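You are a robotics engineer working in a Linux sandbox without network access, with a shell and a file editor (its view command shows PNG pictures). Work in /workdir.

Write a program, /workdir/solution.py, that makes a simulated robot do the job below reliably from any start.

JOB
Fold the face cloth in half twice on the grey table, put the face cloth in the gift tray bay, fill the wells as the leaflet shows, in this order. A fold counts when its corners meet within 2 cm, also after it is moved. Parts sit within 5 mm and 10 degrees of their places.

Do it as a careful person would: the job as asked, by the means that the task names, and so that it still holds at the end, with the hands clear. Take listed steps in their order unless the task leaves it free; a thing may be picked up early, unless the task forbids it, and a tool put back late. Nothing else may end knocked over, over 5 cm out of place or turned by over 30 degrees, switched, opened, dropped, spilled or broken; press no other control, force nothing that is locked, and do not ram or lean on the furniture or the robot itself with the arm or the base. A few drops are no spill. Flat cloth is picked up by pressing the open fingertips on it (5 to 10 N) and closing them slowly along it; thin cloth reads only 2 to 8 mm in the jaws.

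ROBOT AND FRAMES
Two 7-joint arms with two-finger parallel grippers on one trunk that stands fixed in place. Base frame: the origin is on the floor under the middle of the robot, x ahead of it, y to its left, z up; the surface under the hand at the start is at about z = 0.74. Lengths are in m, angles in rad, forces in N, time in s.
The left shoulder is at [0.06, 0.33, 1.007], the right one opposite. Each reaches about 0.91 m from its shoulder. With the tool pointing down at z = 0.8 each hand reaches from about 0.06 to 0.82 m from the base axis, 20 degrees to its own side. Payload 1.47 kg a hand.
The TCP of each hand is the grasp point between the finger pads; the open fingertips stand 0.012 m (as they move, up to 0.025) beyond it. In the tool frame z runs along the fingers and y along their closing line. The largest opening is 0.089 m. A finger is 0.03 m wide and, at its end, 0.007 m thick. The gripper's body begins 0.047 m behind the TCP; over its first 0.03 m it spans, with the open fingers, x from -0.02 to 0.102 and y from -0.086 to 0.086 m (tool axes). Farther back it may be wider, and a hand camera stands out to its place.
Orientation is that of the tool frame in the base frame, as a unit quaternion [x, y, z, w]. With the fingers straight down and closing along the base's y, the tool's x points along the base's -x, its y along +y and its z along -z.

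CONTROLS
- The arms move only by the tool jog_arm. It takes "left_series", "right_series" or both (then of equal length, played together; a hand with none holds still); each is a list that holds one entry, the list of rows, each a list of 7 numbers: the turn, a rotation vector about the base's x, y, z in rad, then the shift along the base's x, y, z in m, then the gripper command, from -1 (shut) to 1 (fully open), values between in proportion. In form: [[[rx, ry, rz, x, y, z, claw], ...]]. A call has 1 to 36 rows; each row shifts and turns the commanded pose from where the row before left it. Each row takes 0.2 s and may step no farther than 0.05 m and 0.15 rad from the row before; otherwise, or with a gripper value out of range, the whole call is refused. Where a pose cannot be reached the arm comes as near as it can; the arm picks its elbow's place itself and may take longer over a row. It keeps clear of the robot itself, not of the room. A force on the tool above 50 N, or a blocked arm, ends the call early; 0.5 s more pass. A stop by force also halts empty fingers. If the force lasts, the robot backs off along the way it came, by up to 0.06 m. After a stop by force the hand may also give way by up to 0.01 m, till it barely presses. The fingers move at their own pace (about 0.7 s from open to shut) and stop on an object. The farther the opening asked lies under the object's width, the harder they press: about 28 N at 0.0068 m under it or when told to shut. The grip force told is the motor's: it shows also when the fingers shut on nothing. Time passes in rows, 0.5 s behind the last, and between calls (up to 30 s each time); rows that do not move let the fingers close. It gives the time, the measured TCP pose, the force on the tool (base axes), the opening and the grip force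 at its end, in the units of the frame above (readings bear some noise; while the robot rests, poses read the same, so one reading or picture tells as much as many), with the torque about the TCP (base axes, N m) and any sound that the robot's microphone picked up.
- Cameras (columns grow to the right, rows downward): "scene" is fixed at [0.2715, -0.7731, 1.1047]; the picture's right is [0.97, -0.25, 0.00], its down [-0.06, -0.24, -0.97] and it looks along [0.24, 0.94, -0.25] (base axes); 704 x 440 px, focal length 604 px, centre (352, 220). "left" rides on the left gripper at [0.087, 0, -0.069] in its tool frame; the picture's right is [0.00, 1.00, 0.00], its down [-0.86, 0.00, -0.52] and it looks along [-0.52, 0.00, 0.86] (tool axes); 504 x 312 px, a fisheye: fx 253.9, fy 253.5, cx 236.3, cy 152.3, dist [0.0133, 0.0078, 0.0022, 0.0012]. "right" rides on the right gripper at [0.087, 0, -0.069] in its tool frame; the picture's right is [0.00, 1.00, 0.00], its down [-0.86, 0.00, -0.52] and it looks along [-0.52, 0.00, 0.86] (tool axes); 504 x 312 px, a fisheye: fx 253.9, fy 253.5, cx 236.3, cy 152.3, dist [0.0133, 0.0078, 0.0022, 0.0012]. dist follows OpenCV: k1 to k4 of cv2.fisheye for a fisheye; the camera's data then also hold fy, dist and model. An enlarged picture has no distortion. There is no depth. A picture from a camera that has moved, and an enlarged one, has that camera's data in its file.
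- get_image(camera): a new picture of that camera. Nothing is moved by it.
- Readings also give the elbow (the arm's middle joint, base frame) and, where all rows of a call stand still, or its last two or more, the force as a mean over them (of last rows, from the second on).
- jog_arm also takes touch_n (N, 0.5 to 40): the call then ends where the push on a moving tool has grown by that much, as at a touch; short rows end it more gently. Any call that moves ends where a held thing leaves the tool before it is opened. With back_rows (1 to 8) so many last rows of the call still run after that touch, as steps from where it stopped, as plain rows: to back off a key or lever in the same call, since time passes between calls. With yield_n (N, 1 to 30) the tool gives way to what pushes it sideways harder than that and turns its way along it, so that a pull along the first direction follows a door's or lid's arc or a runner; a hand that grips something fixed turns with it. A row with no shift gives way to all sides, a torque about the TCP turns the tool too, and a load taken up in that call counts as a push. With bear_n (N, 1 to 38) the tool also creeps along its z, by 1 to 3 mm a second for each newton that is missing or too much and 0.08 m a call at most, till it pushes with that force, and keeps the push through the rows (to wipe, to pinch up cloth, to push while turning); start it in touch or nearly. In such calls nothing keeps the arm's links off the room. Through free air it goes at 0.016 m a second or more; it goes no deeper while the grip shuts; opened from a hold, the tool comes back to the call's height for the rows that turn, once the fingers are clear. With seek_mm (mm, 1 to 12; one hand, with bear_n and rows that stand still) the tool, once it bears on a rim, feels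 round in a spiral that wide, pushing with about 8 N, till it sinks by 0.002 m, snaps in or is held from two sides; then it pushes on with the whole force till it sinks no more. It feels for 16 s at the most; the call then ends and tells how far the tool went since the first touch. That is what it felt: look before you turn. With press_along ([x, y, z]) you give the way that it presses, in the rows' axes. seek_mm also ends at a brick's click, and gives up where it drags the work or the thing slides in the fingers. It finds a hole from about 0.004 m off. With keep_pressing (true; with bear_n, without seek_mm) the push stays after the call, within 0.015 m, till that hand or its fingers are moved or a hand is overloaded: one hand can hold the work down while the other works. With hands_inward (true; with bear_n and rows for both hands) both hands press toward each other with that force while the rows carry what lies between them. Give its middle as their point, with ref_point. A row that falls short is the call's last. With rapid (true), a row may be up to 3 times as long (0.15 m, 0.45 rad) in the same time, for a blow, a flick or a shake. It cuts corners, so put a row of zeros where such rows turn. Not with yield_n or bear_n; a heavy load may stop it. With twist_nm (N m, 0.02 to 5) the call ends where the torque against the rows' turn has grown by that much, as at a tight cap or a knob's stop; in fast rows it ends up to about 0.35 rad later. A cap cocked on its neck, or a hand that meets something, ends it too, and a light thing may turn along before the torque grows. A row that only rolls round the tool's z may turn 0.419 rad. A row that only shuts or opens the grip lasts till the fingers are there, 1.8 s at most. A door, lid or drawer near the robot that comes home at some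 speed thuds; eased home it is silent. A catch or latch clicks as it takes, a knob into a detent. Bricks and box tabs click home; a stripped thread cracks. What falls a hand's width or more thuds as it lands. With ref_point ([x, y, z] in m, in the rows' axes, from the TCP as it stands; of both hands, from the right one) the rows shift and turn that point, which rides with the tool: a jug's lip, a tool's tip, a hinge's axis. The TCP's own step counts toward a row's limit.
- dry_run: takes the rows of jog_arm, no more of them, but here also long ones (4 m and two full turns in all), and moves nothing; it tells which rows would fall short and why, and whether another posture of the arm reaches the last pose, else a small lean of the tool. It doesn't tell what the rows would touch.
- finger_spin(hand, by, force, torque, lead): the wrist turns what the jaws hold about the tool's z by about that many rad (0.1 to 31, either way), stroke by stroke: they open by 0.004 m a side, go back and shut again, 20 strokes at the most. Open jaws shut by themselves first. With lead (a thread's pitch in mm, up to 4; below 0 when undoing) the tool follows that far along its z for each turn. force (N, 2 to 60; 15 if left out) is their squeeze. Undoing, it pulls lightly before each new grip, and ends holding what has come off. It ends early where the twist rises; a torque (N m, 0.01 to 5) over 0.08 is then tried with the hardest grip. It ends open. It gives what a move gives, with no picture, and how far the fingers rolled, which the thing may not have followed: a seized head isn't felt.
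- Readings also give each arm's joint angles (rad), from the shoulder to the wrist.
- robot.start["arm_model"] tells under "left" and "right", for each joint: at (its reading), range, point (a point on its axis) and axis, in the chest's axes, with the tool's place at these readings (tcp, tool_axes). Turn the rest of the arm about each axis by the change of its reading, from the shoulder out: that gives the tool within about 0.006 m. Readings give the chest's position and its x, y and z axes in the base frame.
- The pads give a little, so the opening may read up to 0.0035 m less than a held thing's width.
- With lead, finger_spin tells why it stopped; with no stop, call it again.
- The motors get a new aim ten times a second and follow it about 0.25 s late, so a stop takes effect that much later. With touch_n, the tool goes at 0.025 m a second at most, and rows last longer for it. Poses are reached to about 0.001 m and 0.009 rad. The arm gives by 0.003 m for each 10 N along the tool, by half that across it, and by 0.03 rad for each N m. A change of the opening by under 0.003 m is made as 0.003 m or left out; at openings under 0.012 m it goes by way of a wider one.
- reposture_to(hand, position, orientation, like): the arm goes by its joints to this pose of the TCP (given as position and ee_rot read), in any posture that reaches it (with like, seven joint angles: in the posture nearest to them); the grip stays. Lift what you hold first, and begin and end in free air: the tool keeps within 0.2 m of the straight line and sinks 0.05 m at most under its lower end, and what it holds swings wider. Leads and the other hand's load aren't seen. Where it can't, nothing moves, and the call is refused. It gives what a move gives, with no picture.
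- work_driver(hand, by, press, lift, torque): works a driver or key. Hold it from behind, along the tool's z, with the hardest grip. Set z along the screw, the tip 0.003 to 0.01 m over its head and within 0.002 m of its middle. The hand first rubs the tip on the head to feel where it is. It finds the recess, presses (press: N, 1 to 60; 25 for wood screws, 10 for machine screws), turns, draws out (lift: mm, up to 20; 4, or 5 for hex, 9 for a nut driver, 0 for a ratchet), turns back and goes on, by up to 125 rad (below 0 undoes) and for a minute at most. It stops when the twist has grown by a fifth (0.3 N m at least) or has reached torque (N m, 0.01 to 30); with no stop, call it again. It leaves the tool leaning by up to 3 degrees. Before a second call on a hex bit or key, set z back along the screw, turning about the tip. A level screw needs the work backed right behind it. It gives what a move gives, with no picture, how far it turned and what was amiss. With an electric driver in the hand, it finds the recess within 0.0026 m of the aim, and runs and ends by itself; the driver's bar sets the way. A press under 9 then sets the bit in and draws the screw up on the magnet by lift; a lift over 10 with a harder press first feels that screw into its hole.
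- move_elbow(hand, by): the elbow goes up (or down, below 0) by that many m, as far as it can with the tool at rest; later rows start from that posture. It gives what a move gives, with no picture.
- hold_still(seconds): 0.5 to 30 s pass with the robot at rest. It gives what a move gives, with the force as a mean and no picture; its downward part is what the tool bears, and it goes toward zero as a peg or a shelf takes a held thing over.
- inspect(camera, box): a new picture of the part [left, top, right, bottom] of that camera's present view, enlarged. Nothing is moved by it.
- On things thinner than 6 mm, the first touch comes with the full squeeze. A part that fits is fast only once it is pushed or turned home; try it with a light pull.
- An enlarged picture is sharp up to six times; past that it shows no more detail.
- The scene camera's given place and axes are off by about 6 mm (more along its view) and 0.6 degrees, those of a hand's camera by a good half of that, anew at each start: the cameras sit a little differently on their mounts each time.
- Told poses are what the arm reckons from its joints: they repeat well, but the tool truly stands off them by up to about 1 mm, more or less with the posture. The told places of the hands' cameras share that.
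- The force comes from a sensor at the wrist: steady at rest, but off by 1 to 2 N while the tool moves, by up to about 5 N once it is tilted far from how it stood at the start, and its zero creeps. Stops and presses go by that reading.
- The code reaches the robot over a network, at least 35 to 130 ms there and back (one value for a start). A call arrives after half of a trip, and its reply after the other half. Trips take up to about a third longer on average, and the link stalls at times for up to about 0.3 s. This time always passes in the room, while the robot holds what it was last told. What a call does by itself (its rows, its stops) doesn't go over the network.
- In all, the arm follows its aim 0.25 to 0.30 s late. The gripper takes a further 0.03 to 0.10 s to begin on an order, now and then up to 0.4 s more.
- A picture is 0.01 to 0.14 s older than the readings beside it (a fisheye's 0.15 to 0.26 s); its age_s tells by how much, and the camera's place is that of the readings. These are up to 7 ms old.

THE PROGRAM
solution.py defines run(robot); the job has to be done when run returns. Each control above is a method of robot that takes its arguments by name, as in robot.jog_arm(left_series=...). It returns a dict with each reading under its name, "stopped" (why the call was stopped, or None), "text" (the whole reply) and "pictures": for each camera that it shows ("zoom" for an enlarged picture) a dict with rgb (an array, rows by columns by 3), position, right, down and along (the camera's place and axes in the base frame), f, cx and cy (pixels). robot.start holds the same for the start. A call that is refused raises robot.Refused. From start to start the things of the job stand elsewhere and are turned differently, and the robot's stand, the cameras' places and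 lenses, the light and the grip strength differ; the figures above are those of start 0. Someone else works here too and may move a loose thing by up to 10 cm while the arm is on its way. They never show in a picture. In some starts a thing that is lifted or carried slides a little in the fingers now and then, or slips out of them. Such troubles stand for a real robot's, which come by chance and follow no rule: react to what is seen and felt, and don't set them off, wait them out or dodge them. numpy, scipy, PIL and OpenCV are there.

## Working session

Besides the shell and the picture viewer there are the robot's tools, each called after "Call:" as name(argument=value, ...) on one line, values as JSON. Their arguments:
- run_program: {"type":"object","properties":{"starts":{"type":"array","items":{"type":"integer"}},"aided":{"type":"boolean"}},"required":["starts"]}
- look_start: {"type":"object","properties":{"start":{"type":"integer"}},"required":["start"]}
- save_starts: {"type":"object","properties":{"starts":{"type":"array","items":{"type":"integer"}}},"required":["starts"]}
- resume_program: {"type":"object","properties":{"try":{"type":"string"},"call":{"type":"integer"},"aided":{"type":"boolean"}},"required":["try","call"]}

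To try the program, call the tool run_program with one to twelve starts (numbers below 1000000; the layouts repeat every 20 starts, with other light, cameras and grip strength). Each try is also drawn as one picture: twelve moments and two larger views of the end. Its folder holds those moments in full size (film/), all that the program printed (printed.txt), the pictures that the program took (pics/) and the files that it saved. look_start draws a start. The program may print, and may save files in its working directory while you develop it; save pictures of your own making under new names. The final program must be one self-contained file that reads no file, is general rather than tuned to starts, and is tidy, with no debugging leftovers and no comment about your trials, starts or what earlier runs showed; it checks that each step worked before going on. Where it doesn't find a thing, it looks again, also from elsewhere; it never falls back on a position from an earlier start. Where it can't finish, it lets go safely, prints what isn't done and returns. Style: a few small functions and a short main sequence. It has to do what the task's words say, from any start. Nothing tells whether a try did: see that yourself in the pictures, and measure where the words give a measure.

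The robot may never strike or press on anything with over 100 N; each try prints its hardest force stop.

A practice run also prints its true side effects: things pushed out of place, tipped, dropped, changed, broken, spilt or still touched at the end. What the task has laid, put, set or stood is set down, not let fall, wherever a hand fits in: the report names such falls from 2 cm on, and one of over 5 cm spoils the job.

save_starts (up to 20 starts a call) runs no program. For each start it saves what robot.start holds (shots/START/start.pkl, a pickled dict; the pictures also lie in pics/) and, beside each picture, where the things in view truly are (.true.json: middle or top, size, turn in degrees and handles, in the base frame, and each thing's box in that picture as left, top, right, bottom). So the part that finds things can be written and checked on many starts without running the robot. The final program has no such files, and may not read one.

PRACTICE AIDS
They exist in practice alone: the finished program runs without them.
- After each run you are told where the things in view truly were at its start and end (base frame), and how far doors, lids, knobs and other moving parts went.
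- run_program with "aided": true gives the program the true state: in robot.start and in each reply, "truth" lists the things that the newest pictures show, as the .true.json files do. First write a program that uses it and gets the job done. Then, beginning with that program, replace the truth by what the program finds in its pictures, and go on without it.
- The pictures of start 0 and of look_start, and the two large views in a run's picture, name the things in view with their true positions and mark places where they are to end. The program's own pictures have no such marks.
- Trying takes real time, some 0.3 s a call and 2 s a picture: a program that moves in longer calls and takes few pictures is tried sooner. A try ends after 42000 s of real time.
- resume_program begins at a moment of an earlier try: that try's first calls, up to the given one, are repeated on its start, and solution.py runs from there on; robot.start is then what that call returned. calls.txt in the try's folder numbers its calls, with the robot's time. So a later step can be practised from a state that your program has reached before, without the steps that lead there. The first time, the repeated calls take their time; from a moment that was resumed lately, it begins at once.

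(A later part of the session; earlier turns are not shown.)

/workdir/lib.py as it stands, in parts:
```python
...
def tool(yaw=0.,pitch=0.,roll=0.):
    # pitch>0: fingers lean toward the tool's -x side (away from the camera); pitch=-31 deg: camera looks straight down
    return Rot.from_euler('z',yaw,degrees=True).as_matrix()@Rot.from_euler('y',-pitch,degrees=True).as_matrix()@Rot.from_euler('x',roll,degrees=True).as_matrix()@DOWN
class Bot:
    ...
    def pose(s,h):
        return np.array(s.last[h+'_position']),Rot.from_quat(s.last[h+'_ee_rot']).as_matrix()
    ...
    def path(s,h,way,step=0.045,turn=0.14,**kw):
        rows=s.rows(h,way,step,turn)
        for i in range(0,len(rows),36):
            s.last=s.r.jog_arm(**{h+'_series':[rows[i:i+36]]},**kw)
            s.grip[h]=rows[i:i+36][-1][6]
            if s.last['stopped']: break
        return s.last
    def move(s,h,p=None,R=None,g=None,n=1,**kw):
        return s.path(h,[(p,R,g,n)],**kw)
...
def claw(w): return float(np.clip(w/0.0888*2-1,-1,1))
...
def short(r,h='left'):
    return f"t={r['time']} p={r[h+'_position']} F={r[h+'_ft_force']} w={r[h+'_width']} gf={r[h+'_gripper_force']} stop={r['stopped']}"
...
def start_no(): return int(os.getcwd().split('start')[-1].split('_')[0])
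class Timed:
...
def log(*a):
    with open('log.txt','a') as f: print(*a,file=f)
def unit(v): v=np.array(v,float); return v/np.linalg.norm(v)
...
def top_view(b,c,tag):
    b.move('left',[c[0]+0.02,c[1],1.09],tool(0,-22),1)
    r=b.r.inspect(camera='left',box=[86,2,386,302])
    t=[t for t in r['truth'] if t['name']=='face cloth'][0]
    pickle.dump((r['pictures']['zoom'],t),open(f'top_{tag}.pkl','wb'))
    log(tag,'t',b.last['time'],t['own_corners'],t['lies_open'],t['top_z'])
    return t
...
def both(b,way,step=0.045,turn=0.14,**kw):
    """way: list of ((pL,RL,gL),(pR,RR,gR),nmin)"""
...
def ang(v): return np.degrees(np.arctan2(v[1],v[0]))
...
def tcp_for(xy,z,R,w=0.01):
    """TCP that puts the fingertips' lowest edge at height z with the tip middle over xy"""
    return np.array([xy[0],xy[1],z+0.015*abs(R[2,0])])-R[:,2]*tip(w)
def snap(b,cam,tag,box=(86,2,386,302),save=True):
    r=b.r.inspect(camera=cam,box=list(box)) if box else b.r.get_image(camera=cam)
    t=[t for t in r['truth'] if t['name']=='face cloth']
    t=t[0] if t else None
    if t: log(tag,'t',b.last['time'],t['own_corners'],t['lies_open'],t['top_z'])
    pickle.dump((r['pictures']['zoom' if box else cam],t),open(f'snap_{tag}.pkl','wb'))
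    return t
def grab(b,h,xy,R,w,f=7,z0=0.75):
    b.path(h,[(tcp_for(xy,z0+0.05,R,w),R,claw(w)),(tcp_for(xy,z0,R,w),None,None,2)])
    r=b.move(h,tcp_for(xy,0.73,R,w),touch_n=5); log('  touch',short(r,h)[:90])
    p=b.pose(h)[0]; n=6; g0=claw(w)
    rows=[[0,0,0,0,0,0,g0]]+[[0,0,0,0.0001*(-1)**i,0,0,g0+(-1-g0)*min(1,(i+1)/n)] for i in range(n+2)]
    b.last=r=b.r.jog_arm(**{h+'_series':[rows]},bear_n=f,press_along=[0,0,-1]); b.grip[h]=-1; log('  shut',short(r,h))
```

Call:
run_program(starts=[0,20,40,60,80,100], aided=true)

```text
start 0: the program ran to its end; ended at 29 s after 21 calls; force stops 0; side effects: none; picture: runs/006_start0/film.png
truly, at the start (base frame, m): face cloth middle [0.56, 0.334, 0.76], its own corners [[0.576, 0.407, 0.743], [0.504, 0.344, 0.743], [0.536, 0.193, 0.743], [0.662, 0.394, 0.744]], 36% lying open; grey table top [0.709, 0.311, 0.74], turned -90.0 degrees; gift tray bay top [0.626, 0.091, 0.744], turned -90.0 degrees; yellow guest soap middle [0.447, 0.114, 0.752], turned 146.0 degrees; orange guest soap middle [0.39, 0.038, 0.752], turned 7.0 degrees; red guest soap middle [0.371, 0.165, 0.752], turned -144.0 degrees; purple guest soap middle [0.429, -0.128, 0.752], turned -21.0 degrees; blue guest soap middle [0.405, -0.046, 0.752], turned -168.0 degrees; green guest soap middle [0.49, -0.047, 0.752], turned 87.0 degrees; bath oil vial middle [0.432, 0.182, 0.774], turned 108.0 degrees; bath oil vial middle [0.367, -0.132, 0.774], turned -144.0 degrees; lip balm stick middle [0.492, 0.181, 0.772], turned 75.0 degrees; lip balm stick middle [0.473, 0.042, 0.772], turned -123.0 degrees; lip balm stick middle [0.347, -0.022, 0.772], turned 83.0 degrees; gift tray middle [0.626, 0.013, 0.752], turned -90.0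 degrees; yellow soap strip middle [0.599, -0.236, 0.747], turned -1.0 degrees
truly, at the end (base frame, m): face cloth middle [0.577, 0.345, 0.756], its own corners [[0.575, 0.415, 0.743], [0.504, 0.344, 0.743], [0.59, 0.191, 0.743], [0.712, 0.428, 0.743]], 48% lying open; grey table top [0.709, 0.311, 0.74], turned -90.0 degrees; gift tray bay top [0.626, 0.091, 0.744], turned -90.0 degrees; yellow guest soap middle [0.447, 0.114, 0.752], turned 146.0 degrees; orange guest soap middle [0.39, 0.038, 0.752], turned 7.0 degrees; red guest soap middle [0.371, 0.165, 0.752], turned -144.0 degrees; purple guest soap middle [0.429, -0.128, 0.752], turned -21.0 degrees; blue guest soap middle [0.405, -0.046, 0.752], turned -168.0 degrees; green guest soap middle [0.49, -0.047, 0.752], turned 87.0 degrees; bath oil vial middle [0.432, 0.182, 0.774], turned 108.0 degrees; bath oil vial middle [0.367, -0.132, 0.774], turned -144.0 degrees; lip balm stick middle [0.492, 0.181, 0.772], turned 75.0 degrees; lip balm stick middle [0.473, 0.042, 0.772], turned -123.0 degrees; lip balm stick middle [0.347, -0.022, 0.772], turned 83.0 degrees; teal t-shirt middle [0.762, 0.54, 0.775], its own corners (two of the hem, then the upper outer ends) [[0.681, 0.546, 0.742], [0.758, 0.561, 0.742], [0.778, 0.443, 0.741], [0.702, 0.614, 0.743]], the middle of its top edge [0.841, 0.485, 0.741], 17% lying open; gift tray middle [0.626, 0.013, 0.752], turned -90.0 degrees

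start 20: the program ran to its end; ended at 35 s after 21 calls; force stops 0; side effects: none; picture: runs/006_start20/film.png
truly, at the start (base frame, m): face cloth middle [0.56, 0.334, 0.76], its own corners [[0.576, 0.407, 0.743], [0.504, 0.344, 0.743], [0.536, 0.192, 0.743], [0.662, 0.394, 0.744]], 36% lying open; grey table top [0.709, 0.311, 0.74], turned -90.0 degrees; gift tray bay top [0.626, 0.09, 0.744], turned -90.0 degrees; yellow guest soap middle [0.447, 0.114, 0.752], turned 146.0 degrees; orange guest soap middle [0.39, 0.038, 0.752], turned 7.0 degrees; red guest soap middle [0.371, 0.165, 0.752], turned -145.0 degrees; purple guest soap middle [0.429, -0.128, 0.752], turned -21.0 degrees; blue guest soap middle [0.405, -0.046, 0.752], turned -168.0 degrees; green guest soap middle [0.49, -0.047, 0.752], turned 86.0 degrees; bath oil vial middle [0.432, 0.182, 0.774], turned 108.0 degrees; bath oil vial middle [0.367, -0.132, 0.774], turned -144.0 degrees; lip balm stick middle [0.492, 0.181, 0.772], turned 75.0 degrees; lip balm stick middle [0.473, 0.042, 0.772], turned -123.0 degrees; lip balm stick middle [0.347, -0.022, 0.772], turned 83.0 degrees; yellow soap strip middle [0.599, -0.236, 0.747], turned -1.0 degrees; gift tray middle [0.626, 0.013, 0.752], turned -90.0 degrees
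truly, at the end (base frame, m): face cloth middle [0.579, 0.345, 0.756], its own corners [[0.577, 0.413, 0.743], [0.504, 0.344, 0.743], [0.596, 0.191, 0.743], [0.715, 0.43, 0.743]], 49% lying open; grey table top [0.709, 0.311, 0.74], turned -90.0 degrees; gift tray bay top [0.626, 0.09, 0.744], turned -90.0 degrees; yellow guest soap middle [0.447, 0.114, 0.752], turned 146.0 degrees; orange guest soap middle [0.39, 0.038, 0.752], turned 7.0 degrees; red guest soap middle [0.371, 0.165, 0.752], turned -145.0 degrees; purple guest soap middle [0.429, -0.128, 0.752], turned -21.0 degrees; blue guest soap middle [0.405, -0.046, 0.752], turned -168.0 degrees; green guest soap middle [0.49, -0.047, 0.752], turned 86.0 degrees; bath oil vial middle [0.432, 0.182, 0.774], turned 108.0 degrees; bath oil vial middle [0.367, -0.132, 0.774], turned -144.0 degrees; lip balm stick middle [0.492, 0.181, 0.772], turned 75.0 degrees; lip balm stick middle [0.473, 0.042, 0.772], turned -123.0 degrees; lip balm stick middle [0.347, -0.022, 0.772], turned 83.0 degrees; teal t-shirt middle [0.762, 0.539, 0.775], its own corners (two of the hem, then the upper outer ends) [[0.681, 0.546, 0.742], [0.758, 0.561, 0.742], [0.779, 0.443, 0.741], [0.702, 0.614, 0.743]], the middle of its top edge [0.842, 0.485, 0.741], 17% lying open; yellow soap strip middle [0.599, -0.236, 0.747], turned -1.0 degrees

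start 40: the program ran to its end; ended at 31 s after 21 calls; force stops 0; side effects: none; picture: runs/006_start40/film.png
truly, at the start (base frame, m): face cloth middle [0.56, 0.334, 0.76], its own corners [[0.576, 0.407, 0.743], [0.504, 0.344, 0.743], [0.536, 0.193, 0.743], [0.662, 0.394, 0.744]], 36% lying open; grey table top [0.709, 0.311, 0.74], turned -90.0 degrees; gift tray bay top [0.626, 0.091, 0.744], turned -90.0 degrees; yellow guest soap middle [0.447, 0.114, 0.752], turned 146.0 degrees; orange guest soap middle [0.39, 0.038, 0.752], turned 7.0 degrees; red guest soap middle [0.371, 0.165, 0.752], turned -144.0 degrees; purple guest soap middle [0.429, -0.128, 0.752], turned -21.0 degrees; blue guest soap middle [0.405, -0.046, 0.752], turned -168.0 degrees; green guest soap middle [0.49, -0.047, 0.752], turned 87.0 degrees; bath oil vial middle [0.432, 0.182, 0.774], turned 108.0 degrees; bath oil vial middle [0.367, -0.132, 0.774], turned -144.0 degrees; lip balm stick middle [0.492, 0.181, 0.772], turned 75.0 degrees; lip balm stick middle [0.473, 0.042, 0.772], turned -123.0 degrees; lip balm stick middle [0.347, -0.022, 0.772], turned 83.0 degrees; yellow soap strip middle [0.599, -0.236, 0.747], turned -1.0 degrees; purple soap strip middle [0.599, -0.28, 0.747], turned 0.0 degrees
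truly, at the end (base frame, m): face cloth middle [0.578, 0.344, 0.756], its own corners [[0.576, 0.414, 0.743], [0.504, 0.344, 0.743], [0.591, 0.191, 0.743], [0.714, 0.428, 0.743]], 48% lying open; grey table top [0.709, 0.311, 0.74], turned -90.0 degrees; gift tray bay top [0.626, 0.091, 0.744], turned -90.0 degrees; yellow guest soap middle [0.447, 0.114, 0.752], turned 146.0 degrees; orange guest soap middle [0.39, 0.038, 0.752], turned 7.0 degrees; red guest soap middle [0.371, 0.165, 0.752], turned -144.0 degrees; purple guest soap middle [0.429, -0.128, 0.752], turned -21.0 degrees; blue guest soap middle [0.405, -0.046, 0.752], turned -168.0 degrees; green guest soap middle [0.49, -0.047, 0.752], turned 87.0 degrees; bath oil vial middle [0.432, 0.182, 0.774], turned 108.0 degrees; bath oil vial middle [0.367, -0.132, 0.774], turned -144.0 degrees; lip balm stick middle [0.492, 0.181, 0.772], turned 75.0 degrees; lip balm stick middle [0.473, 0.042, 0.772], turned -123.0 degrees; lip balm stick middle [0.347, -0.022, 0.772], turned 83.0 degrees; teal t-shirt middle [0.762, 0.54, 0.775], its own corners (two of the hem, then the upper outer ends) [[0.681, 0.546, 0.742], [0.758, 0.561, 0.742], [0.778, 0.443, 0.741], [0.702, 0.614, 0.743]], the middle of its top edge [0.841, 0.485, 0.741], 17% lying open; yellow soap strip middle [0.599, -0.236, 0.747], turned -1.0 degrees

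start 60: the program ran to its end; ended at 41 s after 21 calls; force stops 0; side effects: none; picture: runs/006_start60/film.png
truly, at the start (base frame, m): face cloth middle [0.56, 0.334, 0.76], its own corners [[0.576, 0.407, 0.743], [0.504, 0.344, 0.743], [0.536, 0.192, 0.743], [0.662, 0.394, 0.744]], 36% lying open; grey table top [0.709, 0.311, 0.74], turned -90.0 degrees; gift tray bay top [0.626, 0.09, 0.744], turned -90.0 degrees; yellow guest soap middle [0.447, 0.114, 0.752], turned 146.0 degrees; orange guest soap middle [0.39, 0.038, 0.752], turned 7.0 degrees; red guest soap middle [0.371, 0.165, 0.752], turned -145.0 degrees; purple guest soap middle [0.429, -0.128, 0.752], turned -21.0 degrees; blue guest soap middle [0.405, -0.046, 0.752], turned -168.0 degrees; green guest soap middle [0.49, -0.047, 0.752], turned 86.0 degrees; bath oil vial middle [0.432, 0.182, 0.774], turned 108.0 degrees; bath oil vial middle [0.367, -0.132, 0.774], turned -144.0 degrees; lip balm stick middle [0.492, 0.181, 0.772], turned 75.0 degrees; lip balm stick middle [0.473, 0.042, 0.772], turned -123.0 degrees; lip balm stick middle [0.347, -0.022, 0.772], turned 83.0 degrees; gift tray middle [0.626, 0.013, 0.752], turned -90.0 degrees; yellow soap strip middle [0.599, -0.236, 0.747], turned -1.0 degrees
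truly, at the end (base frame, m): face cloth middle [0.573, 0.342, 0.756], its own corners [[0.571, 0.417, 0.743], [0.504, 0.344, 0.743], [0.576, 0.191, 0.743], [0.705, 0.419, 0.743]], 46% lying open; grey table top [0.709, 0.311, 0.74], turned -90.0 degrees; gift tray bay top [0.626, 0.09, 0.744], turned -90.0 degrees; yellow guest soap middle [0.447, 0.114, 0.752], turned 146.0 degrees; orange guest soap middle [0.39, 0.038, 0.752], turned 7.0 degrees; red guest soap middle [0.371, 0.165, 0.752], turned -145.0 degrees; purple guest soap middle [0.429, -0.128, 0.752], turned -21.0 degrees; blue guest soap middle [0.405, -0.046, 0.752], turned -168.0 degrees; green guest soap middle [0.49, -0.047, 0.752], turned 86.0 degrees; bath oil vial middle [0.432, 0.182, 0.774], turned 108.0 degrees; bath oil vial middle [0.367, -0.132, 0.774], turned -144.0 degrees; lip balm stick middle [0.492, 0.181, 0.772], turned 75.0 degrees; lip balm stick middle [0.473, 0.042, 0.772], turned -123.0 degrees; lip balm stick middle [0.347, -0.022, 0.772], turned 83.0 degrees; teal t-shirt middle [0.762, 0.539, 0.775], its own corners (two of the hem, then the upper outer ends) [[0.681, 0.546, 0.742], [0.758, 0.561, 0.742], [0.779, 0.443, 0.741], [0.702, 0.614, 0.743]], the middle of its top edge [0.842, 0.485, 0.741], 17% lying open; gift leaflet middle [0.928, 0.136, 0.873], turned -80.0 degrees

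start 80: the program ran to its end; ended at 45 s after 36 calls; force stops 0; side effects: none; picture: runs/006_start80/film.png
truly, at the start (base frame, m): face cloth middle [0.56, 0.334, 0.76], its own corners [[0.576, 0.407, 0.743], [0.504, 0.344, 0.743], [0.536, 0.193, 0.743], [0.662, 0.394, 0.744]], 36% lying open; grey table top [0.709, 0.311, 0.74], turned -90.0 degrees; gift tray bay top [0.626, 0.091, 0.744], turned -90.0 degrees; yellow guest soap middle [0.447, 0.114, 0.752], turned 146.0 degrees; orange guest soap middle [0.39, 0.038, 0.752], turned 7.0 degrees; red guest soap middle [0.371, 0.165, 0.752], turned -144.0 degrees; purple guest soap middle [0.429, -0.128, 0.752], turned -21.0 degrees; blue guest soap middle [0.405, -0.046, 0.752], turned -168.0 degrees; green guest soap middle [0.49, -0.047, 0.752], turned 87.0 degrees; bath oil vial middle [0.432, 0.182, 0.774], turned 108.0 degrees; bath oil vial middle [0.367, -0.132, 0.774], turned -144.0 degrees; lip balm stick middle [0.492, 0.181, 0.772], turned 75.0 degrees; lip balm stick middle [0.473, 0.042, 0.772], turned -123.0 degrees; lip balm stick middle [0.347, -0.022, 0.772], turned 83.0 degrees; yellow soap strip middle [0.599, -0.236, 0.747], turned -1.0 degrees; purple soap strip middle [0.599, -0.28, 0.747], turned 0.0 degrees
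truly, at the end (base frame, m): face cloth middle [0.577, 0.343, 0.756], its own corners [[0.575, 0.415, 0.743], [0.504, 0.344, 0.743], [0.586, 0.191, 0.743], [0.712, 0.422, 0.748]], 48% lying open; grey table top [0.709, 0.311, 0.74], turned -90.0 degrees; gift tray bay top [0.626, 0.091, 0.744], turned -90.0 degrees; yellow guest soap middle [0.447, 0.114, 0.752], turned 146.0 degrees; orange guest soap middle [0.39, 0.038, 0.752], turned 7.0 degrees; red guest soap middle [0.371, 0.165, 0.752], turned -144.0 degrees; purple guest soap middle [0.429, -0.128, 0.752], turned -21.0 degrees; blue guest soap middle [0.405, -0.046, 0.752], turned -168.0 degrees; green guest soap middle [0.49, -0.047, 0.752], turned 87.0 degrees; bath oil vial middle [0.432, 0.182, 0.774], turned 108.0 degrees; bath oil vial middle [0.367, -0.132, 0.774], turned -144.0 degrees; lip balm stick middle [0.492, 0.181, 0.772], turned 75.0 degrees; lip balm stick middle [0.473, 0.042, 0.772], turned -123.0 degrees; lip balm stick middle [0.347, -0.022, 0.772], turned 83.0 degrees; teal t-shirt middle [0.762, 0.54, 0.775], its own corners (two of the hem, then the upper outer ends) [[0.681, 0.546, 0.742], [0.758, 0.561, 0.742], [0.778, 0.443, 0.741], [0.702, 0.614, 0.743]], the middle of its top edge [0.841, 0.485, 0.741], 17% lying open; yellow soap strip middle [0.599, -0.236, 0.747], turned -1.0 degrees

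start 100: the program ran to its end; ended at 47 s after 36 calls; force stops 0; side effects: none; picture: runs/006_start100/film.png
truly, at the start (base frame, m): face cloth middle [0.56, 0.334, 0.76], its own corners [[0.576, 0.407, 0.743], [0.504, 0.344, 0.743], [0.536, 0.192, 0.743], [0.662, 0.394, 0.744]], 36% lying open; grey table top [0.709, 0.311, 0.74], turned -90.0 degrees; gift tray bay top [0.626, 0.09, 0.744], turned -90.0 degrees; yellow guest soap middle [0.447, 0.114, 0.752], turned 146.0 degrees; orange guest soap middle [0.39, 0.038, 0.752], turned 7.0 degrees; red guest soap middle [0.371, 0.165, 0.752], turned -145.0 degrees; purple guest soap middle [0.429, -0.128, 0.752], turned -21.0 degrees; blue guest soap middle [0.405, -0.046, 0.752], turned -168.0 degrees; green guest soap middle [0.49, -0.047, 0.752], turned 86.0 degrees; bath oil vial middle [0.432, 0.182, 0.774], turned 108.0 degrees; bath oil vial middle [0.367, -0.132, 0.774], turned -144.0 degrees; lip balm stick middle [0.492, 0.181, 0.772], turned 75.0 degrees; lip balm stick middle [0.473, 0.042, 0.772], turned -123.0 degrees; lip balm stick middle [0.347, -0.022, 0.772], turned 83.0 degrees; gift tray middle [0.626, 0.013, 0.752], turned -90.0 degrees; yellow soap strip middle [0.599, -0.236, 0.747], turned -1.0 degrees
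truly, at the end (base frame, m): face cloth middle [0.576, 0.343, 0.756], its own corners [[0.578, 0.413, 0.743], [0.504, 0.344, 0.743], [0.584, 0.191, 0.743], [0.714, 0.421, 0.743]], 48% lying open; grey table top [0.709, 0.311, 0.74], turned -90.0 degrees; gift tray bay top [0.626, 0.09, 0.744], turned -90.0 degrees; yellow guest soap middle [0.447, 0.114, 0.752], turned 146.0 degrees; orange guest soap middle [0.39, 0.038, 0.752], turned 7.0 degrees; red guest soap middle [0.371, 0.165, 0.752], turned -145.0 degrees; purple guest soap middle [0.429, -0.128, 0.752], turned -21.0 degrees; blue guest soap middle [0.405, -0.046, 0.752], turned -168.0 degrees; green guest soap middle [0.49, -0.047, 0.752], turned 86.0 degrees; bath oil vial middle [0.432, 0.182, 0.774], turned 108.0 degrees; bath oil vial middle [0.367, -0.132, 0.774], turned -144.0 degrees; lip balm stick middle [0.492, 0.181, 0.772], turned 75.0 degrees; lip balm stick middle [0.473, 0.042, 0.772], turned -123.0 degrees; lip balm stick middle [0.347, -0.022, 0.772], turned 83.0 degrees; teal t-shirt middle [0.762, 0.539, 0.775], its own corners (two of the hem, then the upper outer ends) [[0.681, 0.546, 0.742], [0.758, 0.561, 0.742], [0.779, 0.443, 0.741], [0.702, 0.614, 0.743]], the middle of its top edge [0.842, 0.485, 0.741], 17% lying open; gift tray middle [0.626, 0.013, 0.752], turned -90.0 degrees
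```

```bash
cd /workdir; for s in 0 20 40 60 80 100; do sed -E 's/\[\[.*\], (\[[^]]*\])\]/\1/; s/stop=None//' runs/006_start$s/log.txt; done; sed -n 3p runs/006_start60/texts.txt
```

```text
method 0 dy 90 touch t=4.2 p=[0.6484, 0.3802, 0.7675] F=[0.5, 0.0, 2.4] w=0.0396 gf=0.3 sto
    t=6.0 p=[0.6482, 0.3792, 0.768] F=[-1.1, -0.8, 7.1] w=0.0048 gf=27.8 
    lifted t=7.0 p=[0.6502, 0.3839, 0.7959] F=[-0.4, 0.0, -0.2] w=0.0048 gf=27.7  [0.6513934 0.3833934]
up0 t 7.0 [0.652, 0.385, 0.77] 0.4 0.797
down0 t 8.6 [0.684, 0.411, 0.743] 0.43 0.797
method 0 dy 45 touch t=11.7 p=[0.6699, 0.3974, 0.7675] F=[-0.1, 0.0, 1.9] w=0.04 gf=0.6 sto
    t=13.5 p=[0.6704, 0.3975, 0.7675] F=[-1.4, 0.5, 6.7] w=0.0056 gf=27.9 
    lifted t=14.4 p=[0.6728, 0.4003, 0.7951] F=[0.1, -0.1, -0.1] w=0.0056 gf=28.1  [0.6733934 0.4003934]
up1 t 14.4 [0.674, 0.414, 0.771] 0.44 0.799
down1 t 16.3 [0.703, 0.416, 0.743] 0.47 0.799
method 0 dy 0 touch t=19.6 p=[0.6903, 0.4021, 0.7675] F=[-0.1, 0.2, 2.4] w=0.0404 gf=0.1 s
    t=25.8 p=[0.6909, 0.4015, 0.7677] F=[0.2, -0.2, 7.1] w=0.0048 gf=7.9 
    lifted t=26.7 p=[0.6901, 0.406, 0.7954] F=[0.2, 0.0, 0.0] w=0.0043 gf=7.5  [0.6923934 0.4053934]
up2 t 26.7 [0.709, 0.422, 0.767] 0.44 0.798
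down2 t 28.6 [0.712, 0.428, 0.743] 0.48 0.797
method 1 dy 90 touch t=4.4 p=[0.6487, 0.3798, 0.7668] F=[-0.2, 0.1, 2.3] w=0.0396 gf=0.1 st
    t=7.6 p=[0.6481, 0.3793, 0.7675] F=[-0.8, -0.3, 4.2] w=0.0044 gf=21.0 
    lifted t=8.6 p=[0.6506, 0.384, 0.7978] F=[-0.1, 0.0, -0.2] w=0.0044 gf=21.0  [0.6513934 0.3833934]
up0 t 8.6 [0.661, 0.386, 0.764] 0.4 0.797
down0 t 10.5 [0.682, 0.408, 0.743] 0.43 0.797
method 1 dy 45 touch t=13.7 p=[0.6683, 0.3939, 0.7669] F=[0.0, 0.1, 2.2] w=0.0405 gf=0.5 st
    t=21.7 p=[0.6676, 0.3937, 0.7675] F=[-1.0, 0.0, 4.0] w=0.008 gf=3.4 
    lifted t=23.3 p=[0.6714, 0.3974, 0.7981] F=[0.0, -0.1, -0.2] w=0.0044 gf=24.8  [0.6713934 0.3973934]
up1 t 23.3 [0.673, 0.412, 0.775] 0.43 0.798
down1 t 25.0 [0.707, 0.417, 0.743] 0.48 0.798
method 1 dy 0 touch t=28.2 p=[0.6942, 0.4032, 0.7675] F=[0.0, 0.1, 1.4] w=0.0396 gf=0.0 st
    t=31.4 p=[0.6932, 0.4037, 0.7676] F=[0.0, -0.1, 3.7] w=0.0037 gf=22.5 
    lifted t=32.4 p=[0.6961, 0.4059, 0.7981] F=[0.2, -0.2, -0.3] w=0.0037 gf=21.9  [0.6963934 0.4063934]
up2 t 32.4 [0.714, 0.423, 0.772] 0.45 0.797
down2 t 34.5 [0.715, 0.43, 0.743] 0.49 0.796
method 2 dy 90 touch t=4.5 p=[0.6487, 0.3797, 0.7674] F=[-0.1, 0.1, 1.9] w=0.04 gf=0.0 stop
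    t=7.0 p=[0.6481, 0.3788, 0.768] F=[0.2, -0.9, 4.0] w=0.0045 gf=27.4 
    lifted t=8.1 p=[0.6514, 0.3842, 0.7968] F=[-0.1, -0.1, -0.2] w=0.0045 gf=27.9  [0.6513934 0.3833934]
up0 t 8.1 [0.656, 0.387, 0.766] 0.41 0.797
down0 t 10.1 [0.683, 0.408, 0.743] 0.43 0.797
method 2 dy 45 touch t=13.5 p=[0.6701, 0.3941, 0.7677] F=[-0.2, -0.2, 1.9] w=0.0403 gf=0.3 
    t=15.3 p=[0.6702, 0.3942, 0.768] F=[-1.2, -0.3, 3.9] w=0.0045 gf=28.2 
    lifted t=16.3 p=[0.6709, 0.3971, 0.7978] F=[-0.1, -0.1, 0.0] w=0.0045 gf=28.1  [0.6723934 0.3973934]
up1 t 16.3 [0.672, 0.412, 0.776] 0.43 0.798
down1 t 18.4 [0.704, 0.417, 0.743] 0.48 0.798
method 2 dy 0 touch t=21.9 p=[0.6905, 0.4036, 0.7679] F=[0.0, -0.1, 1.9] w=0.0395 gf=0.6 s
    t=28.0 p=[0.6906, 0.4031, 0.7681] F=[-0.3, -0.2, 3.6] w=0.0045 gf=8.1 
    lifted t=29.1 p=[0.6926, 0.4065, 0.7974] F=[-0.1, -0.1, -0.2] w=0.0045 gf=8.0  [0.6933934 0.4063934]
up2 t 29.1 [0.71, 0.424, 0.771] 0.45 0.797
down2 t 31.3 [0.714, 0.428, 0.743] 0.48 0.797
method 3 dy 90 touch t=4.3 p=[0.649, 0.3799, 0.7691] F=[0.0, -0.1, 1.8] w=0.0396 gf=0.0 sto
    t=16.2 p=[0.6488, 0.3794, 0.7694] F=[-0.5, -1.3, 4.1] w=0.0069 gf=3.9 
    lifted t=17.2 p=[0.651, 0.3837, 0.7986] F=[0.6, -0.3, -0.1] w=0.0063 gf=3.1  [0.6513934 0.3833934]
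up0 t 17.2 [0.657, 0.387, 0.765] 0.39 0.797
down0 t 19.1 [0.678, 0.402, 0.744] 0.41 0.797
method 3 dy 45 touch t=22.3 p=[0.6636, 0.3889, 0.7691] F=[0.1, -0.1, 1.7] w=0.0396 gf=0.7 s
    t=29.7 p=[0.6635, 0.3878, 0.7696] F=[-0.7, 0.1, 4.2] w=0.0089 gf=8.9 
    lifted t=30.7 p=[0.6675, 0.3915, 0.7978] F=[-0.1, -0.4, -0.3] w=0.0089 gf=8.1  [0.6673934 0.3913934]
up1 t 30.7 [0.669, 0.406, 0.774] 0.42 0.798
down1 t 32.5 [0.695, 0.409, 0.744] 0.45 0.798
method 3 dy 0 touch t=35.6 p=[0.6826, 0.3953, 0.7695] F=[-0.2, -0.3, 1.7] w=0.0396 gf=0.0 
    t=38.4 p=[0.6817, 0.3954, 0.7699] F=[-0.4, -0.5, 3.6] w=0.0036 gf=27.7 
    lifted t=39.4 p=[0.6835, 0.3984, 0.7972] F=[0.2, 0.0, -0.4] w=0.0036 gf=28.0  [0.6843934 0.3983934]
up2 t 39.4 [0.701, 0.413, 0.767] 0.42 0.799
down2 t 41.2 [0.705, 0.419, 0.743] 0.46 0.799
method 4 dy 90 touch t=4.5 p=[0.649, 0.3795, 0.7652] F=[-0.4, -0.1, 2.2] w=0.0404 gf=0.3 st
    t=5.3 p=[0.6487, 0.3797, 0.765] F=[0.5, -0.5, 3.4] w=0.0404 gf=0.0 
    t=6.5 p=[0.6482, 0.3794, 0.7658] F=[-0.4, -1.0, 5.3] w=0.0284 gf=0.9 
    t=7.6 p=[0.6487, 0.3786, 0.7659] F=[-1.0, -1.2, 6.0] w=0.0188 gf=0.7 
    t=8.6 p=[0.6484, 0.3785, 0.766] F=[-0.9, -0.8, 5.6] w=0.012 gf=0.8 
    t=10.3 p=[0.6485, 0.3794, 0.7656] F=[-0.3, -0.9, 5.1] w=0.004 gf=27.9 
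    t=11.3 p=[0.6485, 0.3794, 0.7656] F=[-0.3, -0.9, 5.0] w=0.004 gf=27.5 
    lifted t=12.4 p=[0.6503, 0.3832, 0.7972] F=[0.0, 0.0, -0.3] w=0.004 gf=28.2  [0.6513934 0.3833934]
up0 t 12.4 [0.652, 0.384, 0.774] 0.39 0.797
down0 t 14.3 [0.683, 0.408, 0.743] 0.43 0.797
method 4 dy 45 touch t=17.7 p=[0.6696, 0.3941, 0.7654] F=[-0.1, 0.3, 2.1] w=0.04 gf=0.1 sto
    t=18.6 p=[0.6701, 0.394, 0.7648] F=[-1.0, -0.2, 4.8] w=0.0404 gf=1.4 
    t=19.6 p=[0.6703, 0.3941, 0.7655] F=[-1.3, -0.1, 4.9] w=0.0308 gf=0.5 
    t=20.9 p=[0.6698, 0.3943, 0.7658] F=[-1.6, -0.1, 5.5] w=0.0196 gf=1.0 
    t=21.9 p=[0.6704, 0.3946, 0.7659] F=[-1.2, 0.0, 5.4] w=0.0124 gf=2.8 
    t=27.6 p=[0.6703, 0.3945, 0.7658] F=[-0.8, 0.6, 4.9] w=0.006 gf=8.8 
    t=28.6 p=[0.6703, 0.3945, 0.7657] F=[-1.1, 0.7, 4.8] w=0.006 gf=8.7 
    lifted t=29.6 p=[0.6714, 0.3964, 0.7969] F=[0.0, 0.0, -0.4] w=0.006 gf=8.7  [0.6723934 0.3973934]
up1 t 29.6 [0.675, 0.411, 0.775] 0.44 0.799
down1 t 31.6 [0.703, 0.413, 0.746] 0.47 0.799
method 4 dy 0 touch t=35.0 p=[0.6894, 0.399, 0.766] F=[0.7, 0.3, 2.0] w=0.04 gf=0.1 stop=s
    t=35.8 p=[0.6896, 0.399, 0.7655] F=[-0.7, 0.1, 4.4] w=0.0404 gf=0.2 
    t=37.0 p=[0.6897, 0.3993, 0.7664] F=[0.8, 0.6, 4.8] w=0.0276 gf=0.2 
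    t=38.1 p=[0.6898, 0.399, 0.7662] F=[0.0, 0.7, 5.2] w=0.0172 gf=1.1 
    t=39.1 p=[0.6894, 0.3992, 0.7661] F=[-0.4, 0.0, 6.1] w=0.0128 gf=1.1 
    t=40.8 p=[0.6896, 0.3987, 0.7659] F=[0.7, -0.1, 4.6] w=0.0036 gf=28.2 
    t=41.8 p=[0.6896, 0.3987, 0.7659] F=[0.7, 0.0, 4.4] w=0.0036 gf=27.8 
    lifted t=42.9 p=[0.6913, 0.4028, 0.7962] F=[-0.1, 0.0, -0.3] w=0.0036 gf=28.1  [0.6923934 0.4023934]
up2 t 42.9 [0.7, 0.41, 0.784] 0.44 0.798
down2 t 44.8 [0.712, 0.422, 0.748] 0.48 0.798
method 5 dy 90 touch t=4.5 p=[0.6486, 0.3803, 0.7677] F=[0.1, -0.5, 2.0] w=0.0404 gf=0.5 st
    t=5.3 p=[0.648, 0.3795, 0.7673] F=[-0.2, 0.1, 3.1] w=0.0404 gf=0.2 
    t=6.8 p=[0.649, 0.3793, 0.768] F=[-0.8, -0.5, 7.4] w=0.0284 gf=1.0 
    t=8.4 p=[0.6489, 0.3788, 0.7682] F=[-0.7, -1.6, 6.9] w=0.0188 gf=1.6 
    t=9.5 p=[0.6488, 0.379, 0.7681] F=[-0.7, -1.2, 7.0] w=0.0128 gf=2.7 
    t=15.1 p=[0.6485, 0.3792, 0.768] F=[-0.9, -0.6, 6.8] w=0.006 gf=13.2 
    t=16.2 p=[0.6485, 0.3792, 0.768] F=[-0.8, -0.6, 6.8] w=0.006 gf=13.3 
    lifted t=17.8 p=[0.6504, 0.3841, 0.7957] F=[0.1, 0.0, -0.2] w=0.0052 gf=26.2  [0.6513934 0.3833934]
up0 t 17.8 [0.654, 0.386, 0.768] 0.39 0.797
down0 t 19.9 [0.681, 0.406, 0.743] 0.42 0.797
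method 5 dy 45 touch t=23.3 p=[0.6675, 0.3923, 0.7678] F=[0.3, 0.1, 1.9] w=0.0404 gf=0.4 st
    t=24.2 p=[0.6667, 0.3923, 0.7673] F=[0.6, 0.3, 3.2] w=0.0404 gf=0.4 
    t=25.4 p=[0.6665, 0.3927, 0.7678] F=[-1.7, -0.1, 7.2] w=0.028 gf=1.5 
    t=26.5 p=[0.6674, 0.3922, 0.7682] F=[-1.8, -0.1, 6.9] w=0.0188 gf=1.1 
    t=27.6 p=[0.6664, 0.3929, 0.7683] F=[-1.6, -0.1, 7.7] w=0.0132 gf=4.2 
    t=29.2 p=[0.6664, 0.3924, 0.7681] F=[-1.5, -0.4, 6.1] w=0.0052 gf=17.3 
    t=30.3 p=[0.6664, 0.3924, 0.7681] F=[-1.4, -0.4, 5.9] w=0.0052 gf=17.6 
    lifted t=31.4 p=[0.6699, 0.3948, 0.7964] F=[0.1, 0.0, -0.5] w=0.0052 gf=16.9  [0.6703934 0.3953934]
up1 t 31.4 [0.672, 0.408, 0.772] 0.43 0.799
down1 t 33.5 [0.704, 0.412, 0.743] 0.47 0.799
method 5 dy 0 touch t=36.9 p=[0.6909, 0.3978, 0.7679] F=[0.2, 0.3, 2.3] w=0.0404 gf=0.6 st
    t=37.7 p=[0.6901, 0.3978, 0.7677] F=[0.8, 0.3, 3.6] w=0.0404 gf=0.2 
    t=39.0 p=[0.6906, 0.3981, 0.7684] F=[-0.5, 0.5, 7.8] w=0.0284 gf=1.3 
    t=40.1 p=[0.6908, 0.3981, 0.7687] F=[0.2, 0.2, 6.4] w=0.0188 gf=1.3 
    t=41.1 p=[0.6911, 0.398, 0.7686] F=[-0.1, 0.4, 7.4] w=0.0124 gf=1.4 
    t=42.6 p=[0.691, 0.3979, 0.7684] F=[-0.1, 0.2, 7.2] w=0.0036 gf=25.7 
    t=43.7 p=[0.691, 0.3979, 0.7684] F=[-0.4, 0.0, 7.1] w=0.0036 gf=26.2 
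    lifted t=44.8 p=[0.6917, 0.4015, 0.7947] F=[0.3, -0.6, 0.1] w=0.0036 gf=26.1  [0.6933934 0.4013934]
up2 t 44.8 [0.708, 0.419, 0.767] 0.44 0.799
down2 t 47.0 [0.714, 0.421, 0.743] 0.48 0.799
jog_arm {'left_series': 6, 'bear_n': 4} time: 16.2 | left_position: [0.6488, 0.3794, 0.7694] | left_ft_force: [-0.5, -1.3, 4.1] | left_mean force: [-0.58, -1.15, 4.01] | left_width: 0.0069 | left_gripper_force: 3.9 | right_position: [0.4509, -0.1043, 1.0474] | right_ft_force: [0.1, -0.3, 0.1] | right_mean force: [0.04, -0.31, 0.01] | right_width: 0.0888 | right_gripper_force: 0.0
```

```bash
cd /workdir
python3 - <<'EOF'
s=open('/workdir/lib.py').read()
i=s.index('def grab(')
s=s[:i]+'''def grab(b,h,xy,R,w,f=7,z0=0.749):
    b.path(h,[(tcp_for(xy,z0+0.05,R,w),R,claw(w)),(tcp_for(xy,z0,R,w),None,None,2)],rapid=True,turn=0.25,step=0.06)
    r=b.move(h,tcp_for(xy,0.73,R,w),touch_n=5); log('  touch',short(r,h)[:70])
    Z=[0]*6
    b.last=r=b.r.jog_arm(**{h+'_series':[[Z+[claw(w)],Z+[-1],Z+[-1]]]},bear_n=f,press_along=[0,0,-1]); b.grip[h]=-1; log('  shut',short(r,h))
def low(xy,R):
    """tip middle such that the lowest corner of a tilted fingertip stands over xy"""
    x=R[:,0]
    return np.array(xy)+(0.012*x[:2]*np.sign(x[2]) if abs(x[2])>0.15 else 0)
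'''
open('/workdir/lib.py','w').write(s)
EOF
cat > solution.py <<'EOF'
import sys,os,time
sys.path.insert(0,'/workdir')
from lib import *
def arc(a,c,h,z0,z1,n=10):
    return [(a+(c-a)*(0.5*s+0.5*(1-np.cos(np.pi*s))/2),z0+h*np.sin(np.pi*s)+(z1-z0)*s) for s in np.linspace(0,1,n+1)[1:]]
def run(robot):
    b=Bot(Timed(robot)); s=start_no()//20
    T={t['name']:t for t in robot.start['truth']}; O=np.array(T['grey table']['top'][:2]); t=T['face cloth']
    rad,par,hh=[(1,0,0.085),(0,0,0.085),(1,1,0.085),(0,1,0.085),(1,0,0.06),(0,0,0.06)][s%6]; w=0.04
    log('variant',rad,par,hh)
    C=O+[-0.2,0.12]
    p=O+[-0.175,0.090]; d=np.array([[-0.06,0.11],[-0.08,0.13],[-0.04,0.13]][s%3]); R=tool(ang(d)-90)
    both(b,[((tcp_for(p,0.85,R),R,claw(w)),([0.42,-0.05,1.0],tool(-90,-25),claw(w)))],rapid=True,turn=0.3,step=0.08)
    grab(b,'left',p,R,0.05,z0=0.775)
    b.path('left',[(tcp_for(p+0.1*d,0.77,R),),(tcp_for(p+d,0.765,R),),(None,None,claw(0.05),1),(tcp_for(p+d,0.83,R),)],step=0.04)
    t=top_view(b,C,'1')
    c=np.array(t['own_corners'])[:,:2]; e=unit(c[3]-c[2]); n=np.array([e[1],-e[0]]); a=ang(e)
    RL=lambda a:tool(a+45*rad,0); RR=lambda a:tool(a-180-45*rad,-25)
    ins=0.014
    pl=c[3]-(e+n)*ins; pr=c[2]+(e-n)*ins
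    both(b,[((tcp_for(pl,0.85,RL(a)),RL(a),claw(w)),(tcp_for(pr,0.88,RR(a)),RR(a)))],rapid=True,turn=0.25,step=0.07)
    grab(b,'right',low(pr,RR(a)),RR(a),w); grab(b,'left',pl,RL(a),w)
    snap(b,'left','gl',(136,112,336,312)); snap(b,'right','gr',(136,112,336,312))
    span=0.205 if rad else 0.225; y0=O[1]-0.02; xe=O[0]-0.225
    def W(x,z,g=None,n=1): return ((tcp_for([x,y0+span],z,RL(90)),RL(90),g),(tcp_for(low([x,y0],RR(90)),z,RR(90)),RR(90),g),n)
    both(b,[((b.pose('left')[0]+[0,0,0.05],),(b.pose('right')[0]+[0,0,0.05],),2),W(xe+0.07,1.02)],step=0.04)
    r=b.move('left',b.pose('left')[0]+[0,0.05,0],touch_n=2); 
    span=b.pose('left')[0][1]-y0-0.004
    log('span',span,r['left_ft_force'],r['right_ft_force'],r['left_width'],r['right_width'],r['stopped'])
    t=snap(b,'scene','hang',None)
    both(b,[W(xe+0.075,0.995),W(xe+0.02,0.965),W(xe-0.135,0.83),W(xe-0.06,0.825)],step=0.03)
    t=snap(b,'left','midl'); snap(b,'right','midr')
    c=np.array(t['own_corners'])[:,:2]; e=unit(c[0]-c[1]); n=np.array([e[1],-e[0]]); a=ang(e); m=(c[0]+c[1])/2-n*(0.028 if rad else 0.032)
    def F(back,z,g=None,k=1): return ((tcp_for(m+e*span/2-n*back,z,RL(a)),RL(a),g),(tcp_for(low(m-e*span/2-n*back,RR(a)),z,RR(a)),RR(a),g),k)
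    log('aim',m+e*span/2,m-e*span/2)
    both(b,[F(0.025,0.795),F(0.005,0.77),F(0,0.752,k=1)],step=0.025)
    snap(b,'left','endl'); snap(b,'right','endr')
    both(b,[F(0,0.752,claw(w+0.01),1),F(0,0.84)])
    both(b,[(([C[0]+0.02,C[1],1.09],tool(0,-22),1),([0.42,-0.1,1.0],))],rapid=True,turn=0.25,step=0.07)
    t=top_view(b,C,'3')
    c=np.array(t['own_corners'])[:,:2]
    if max(np.linalg.norm(c[0]-c[3]),np.linalg.norm(c[1]-c[2]))>0.04: return
    l=(c[0]+c[3])/2; r=(c[1]+c[2])/2; e=unit(l-r); n=np.array([e[1],-e[0]])
    i2=0.018 if par else 0.014; o2=0.022 if par else 0.03
    p=l-n*0.064-e*i2; q=r-n*0.064+e*o2; R=tool(ang(e)-(0 if par else 90))
    grab(b,'left',p,R,0.04,z0=0.757)
    way=[(tcp_for(xy,z,R),) for xy,z in arc(p,q,hh,0.748,0.76)]
    b.path('left',way[:5],step=0.035); snap(b,'scene','f2',None);snap(b,'left','f2l')
    b.path('left',way[5:],step=0.035); snap(b,'left','f2e'); log('aim',q)
    b.path('left',[(None,None,claw(0.05),1),(tcp_for(q,0.84,R),)])
    t=top_view(b,C,'4')
    c=np.array(t['own_corners'])[:,:2]
    if np.ptp(c,axis=0).max()>0.045: return
    p=c.mean(0)-n*0.064+e*(i2+0.004)
    grab(b,'left',p,R,0.05,z0=0.765)
    B=np.array(T['gift tray bay']['top'][:2]); R2=tool(0 if not par else 90)
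    b.path('left',[(tcp_for(p+e*0.02,0.79,R),),(tcp_for(p+e*0.08,0.91,R),),(tcp_for(B+[0,0.07],0.91,R2),R2)],step=0.03)
    snap(b,'scene','carry',None)
    q=B-[0,0.068-o2]
    b.path('left',[(tcp_for(B+[0,0.07],0.86,R2),),(tcp_for(B+[0,0.04],0.835,R2),),(tcp_for(q,0.775,R2),),(tcp_for(q,0.76,R2),),(None,None,claw(0.05),1),(tcp_for(q,0.86,R2),)],step=0.025)
    t=top_view(b,B+[0,0.05],'5')
EOF
```

```text
(no output)
```

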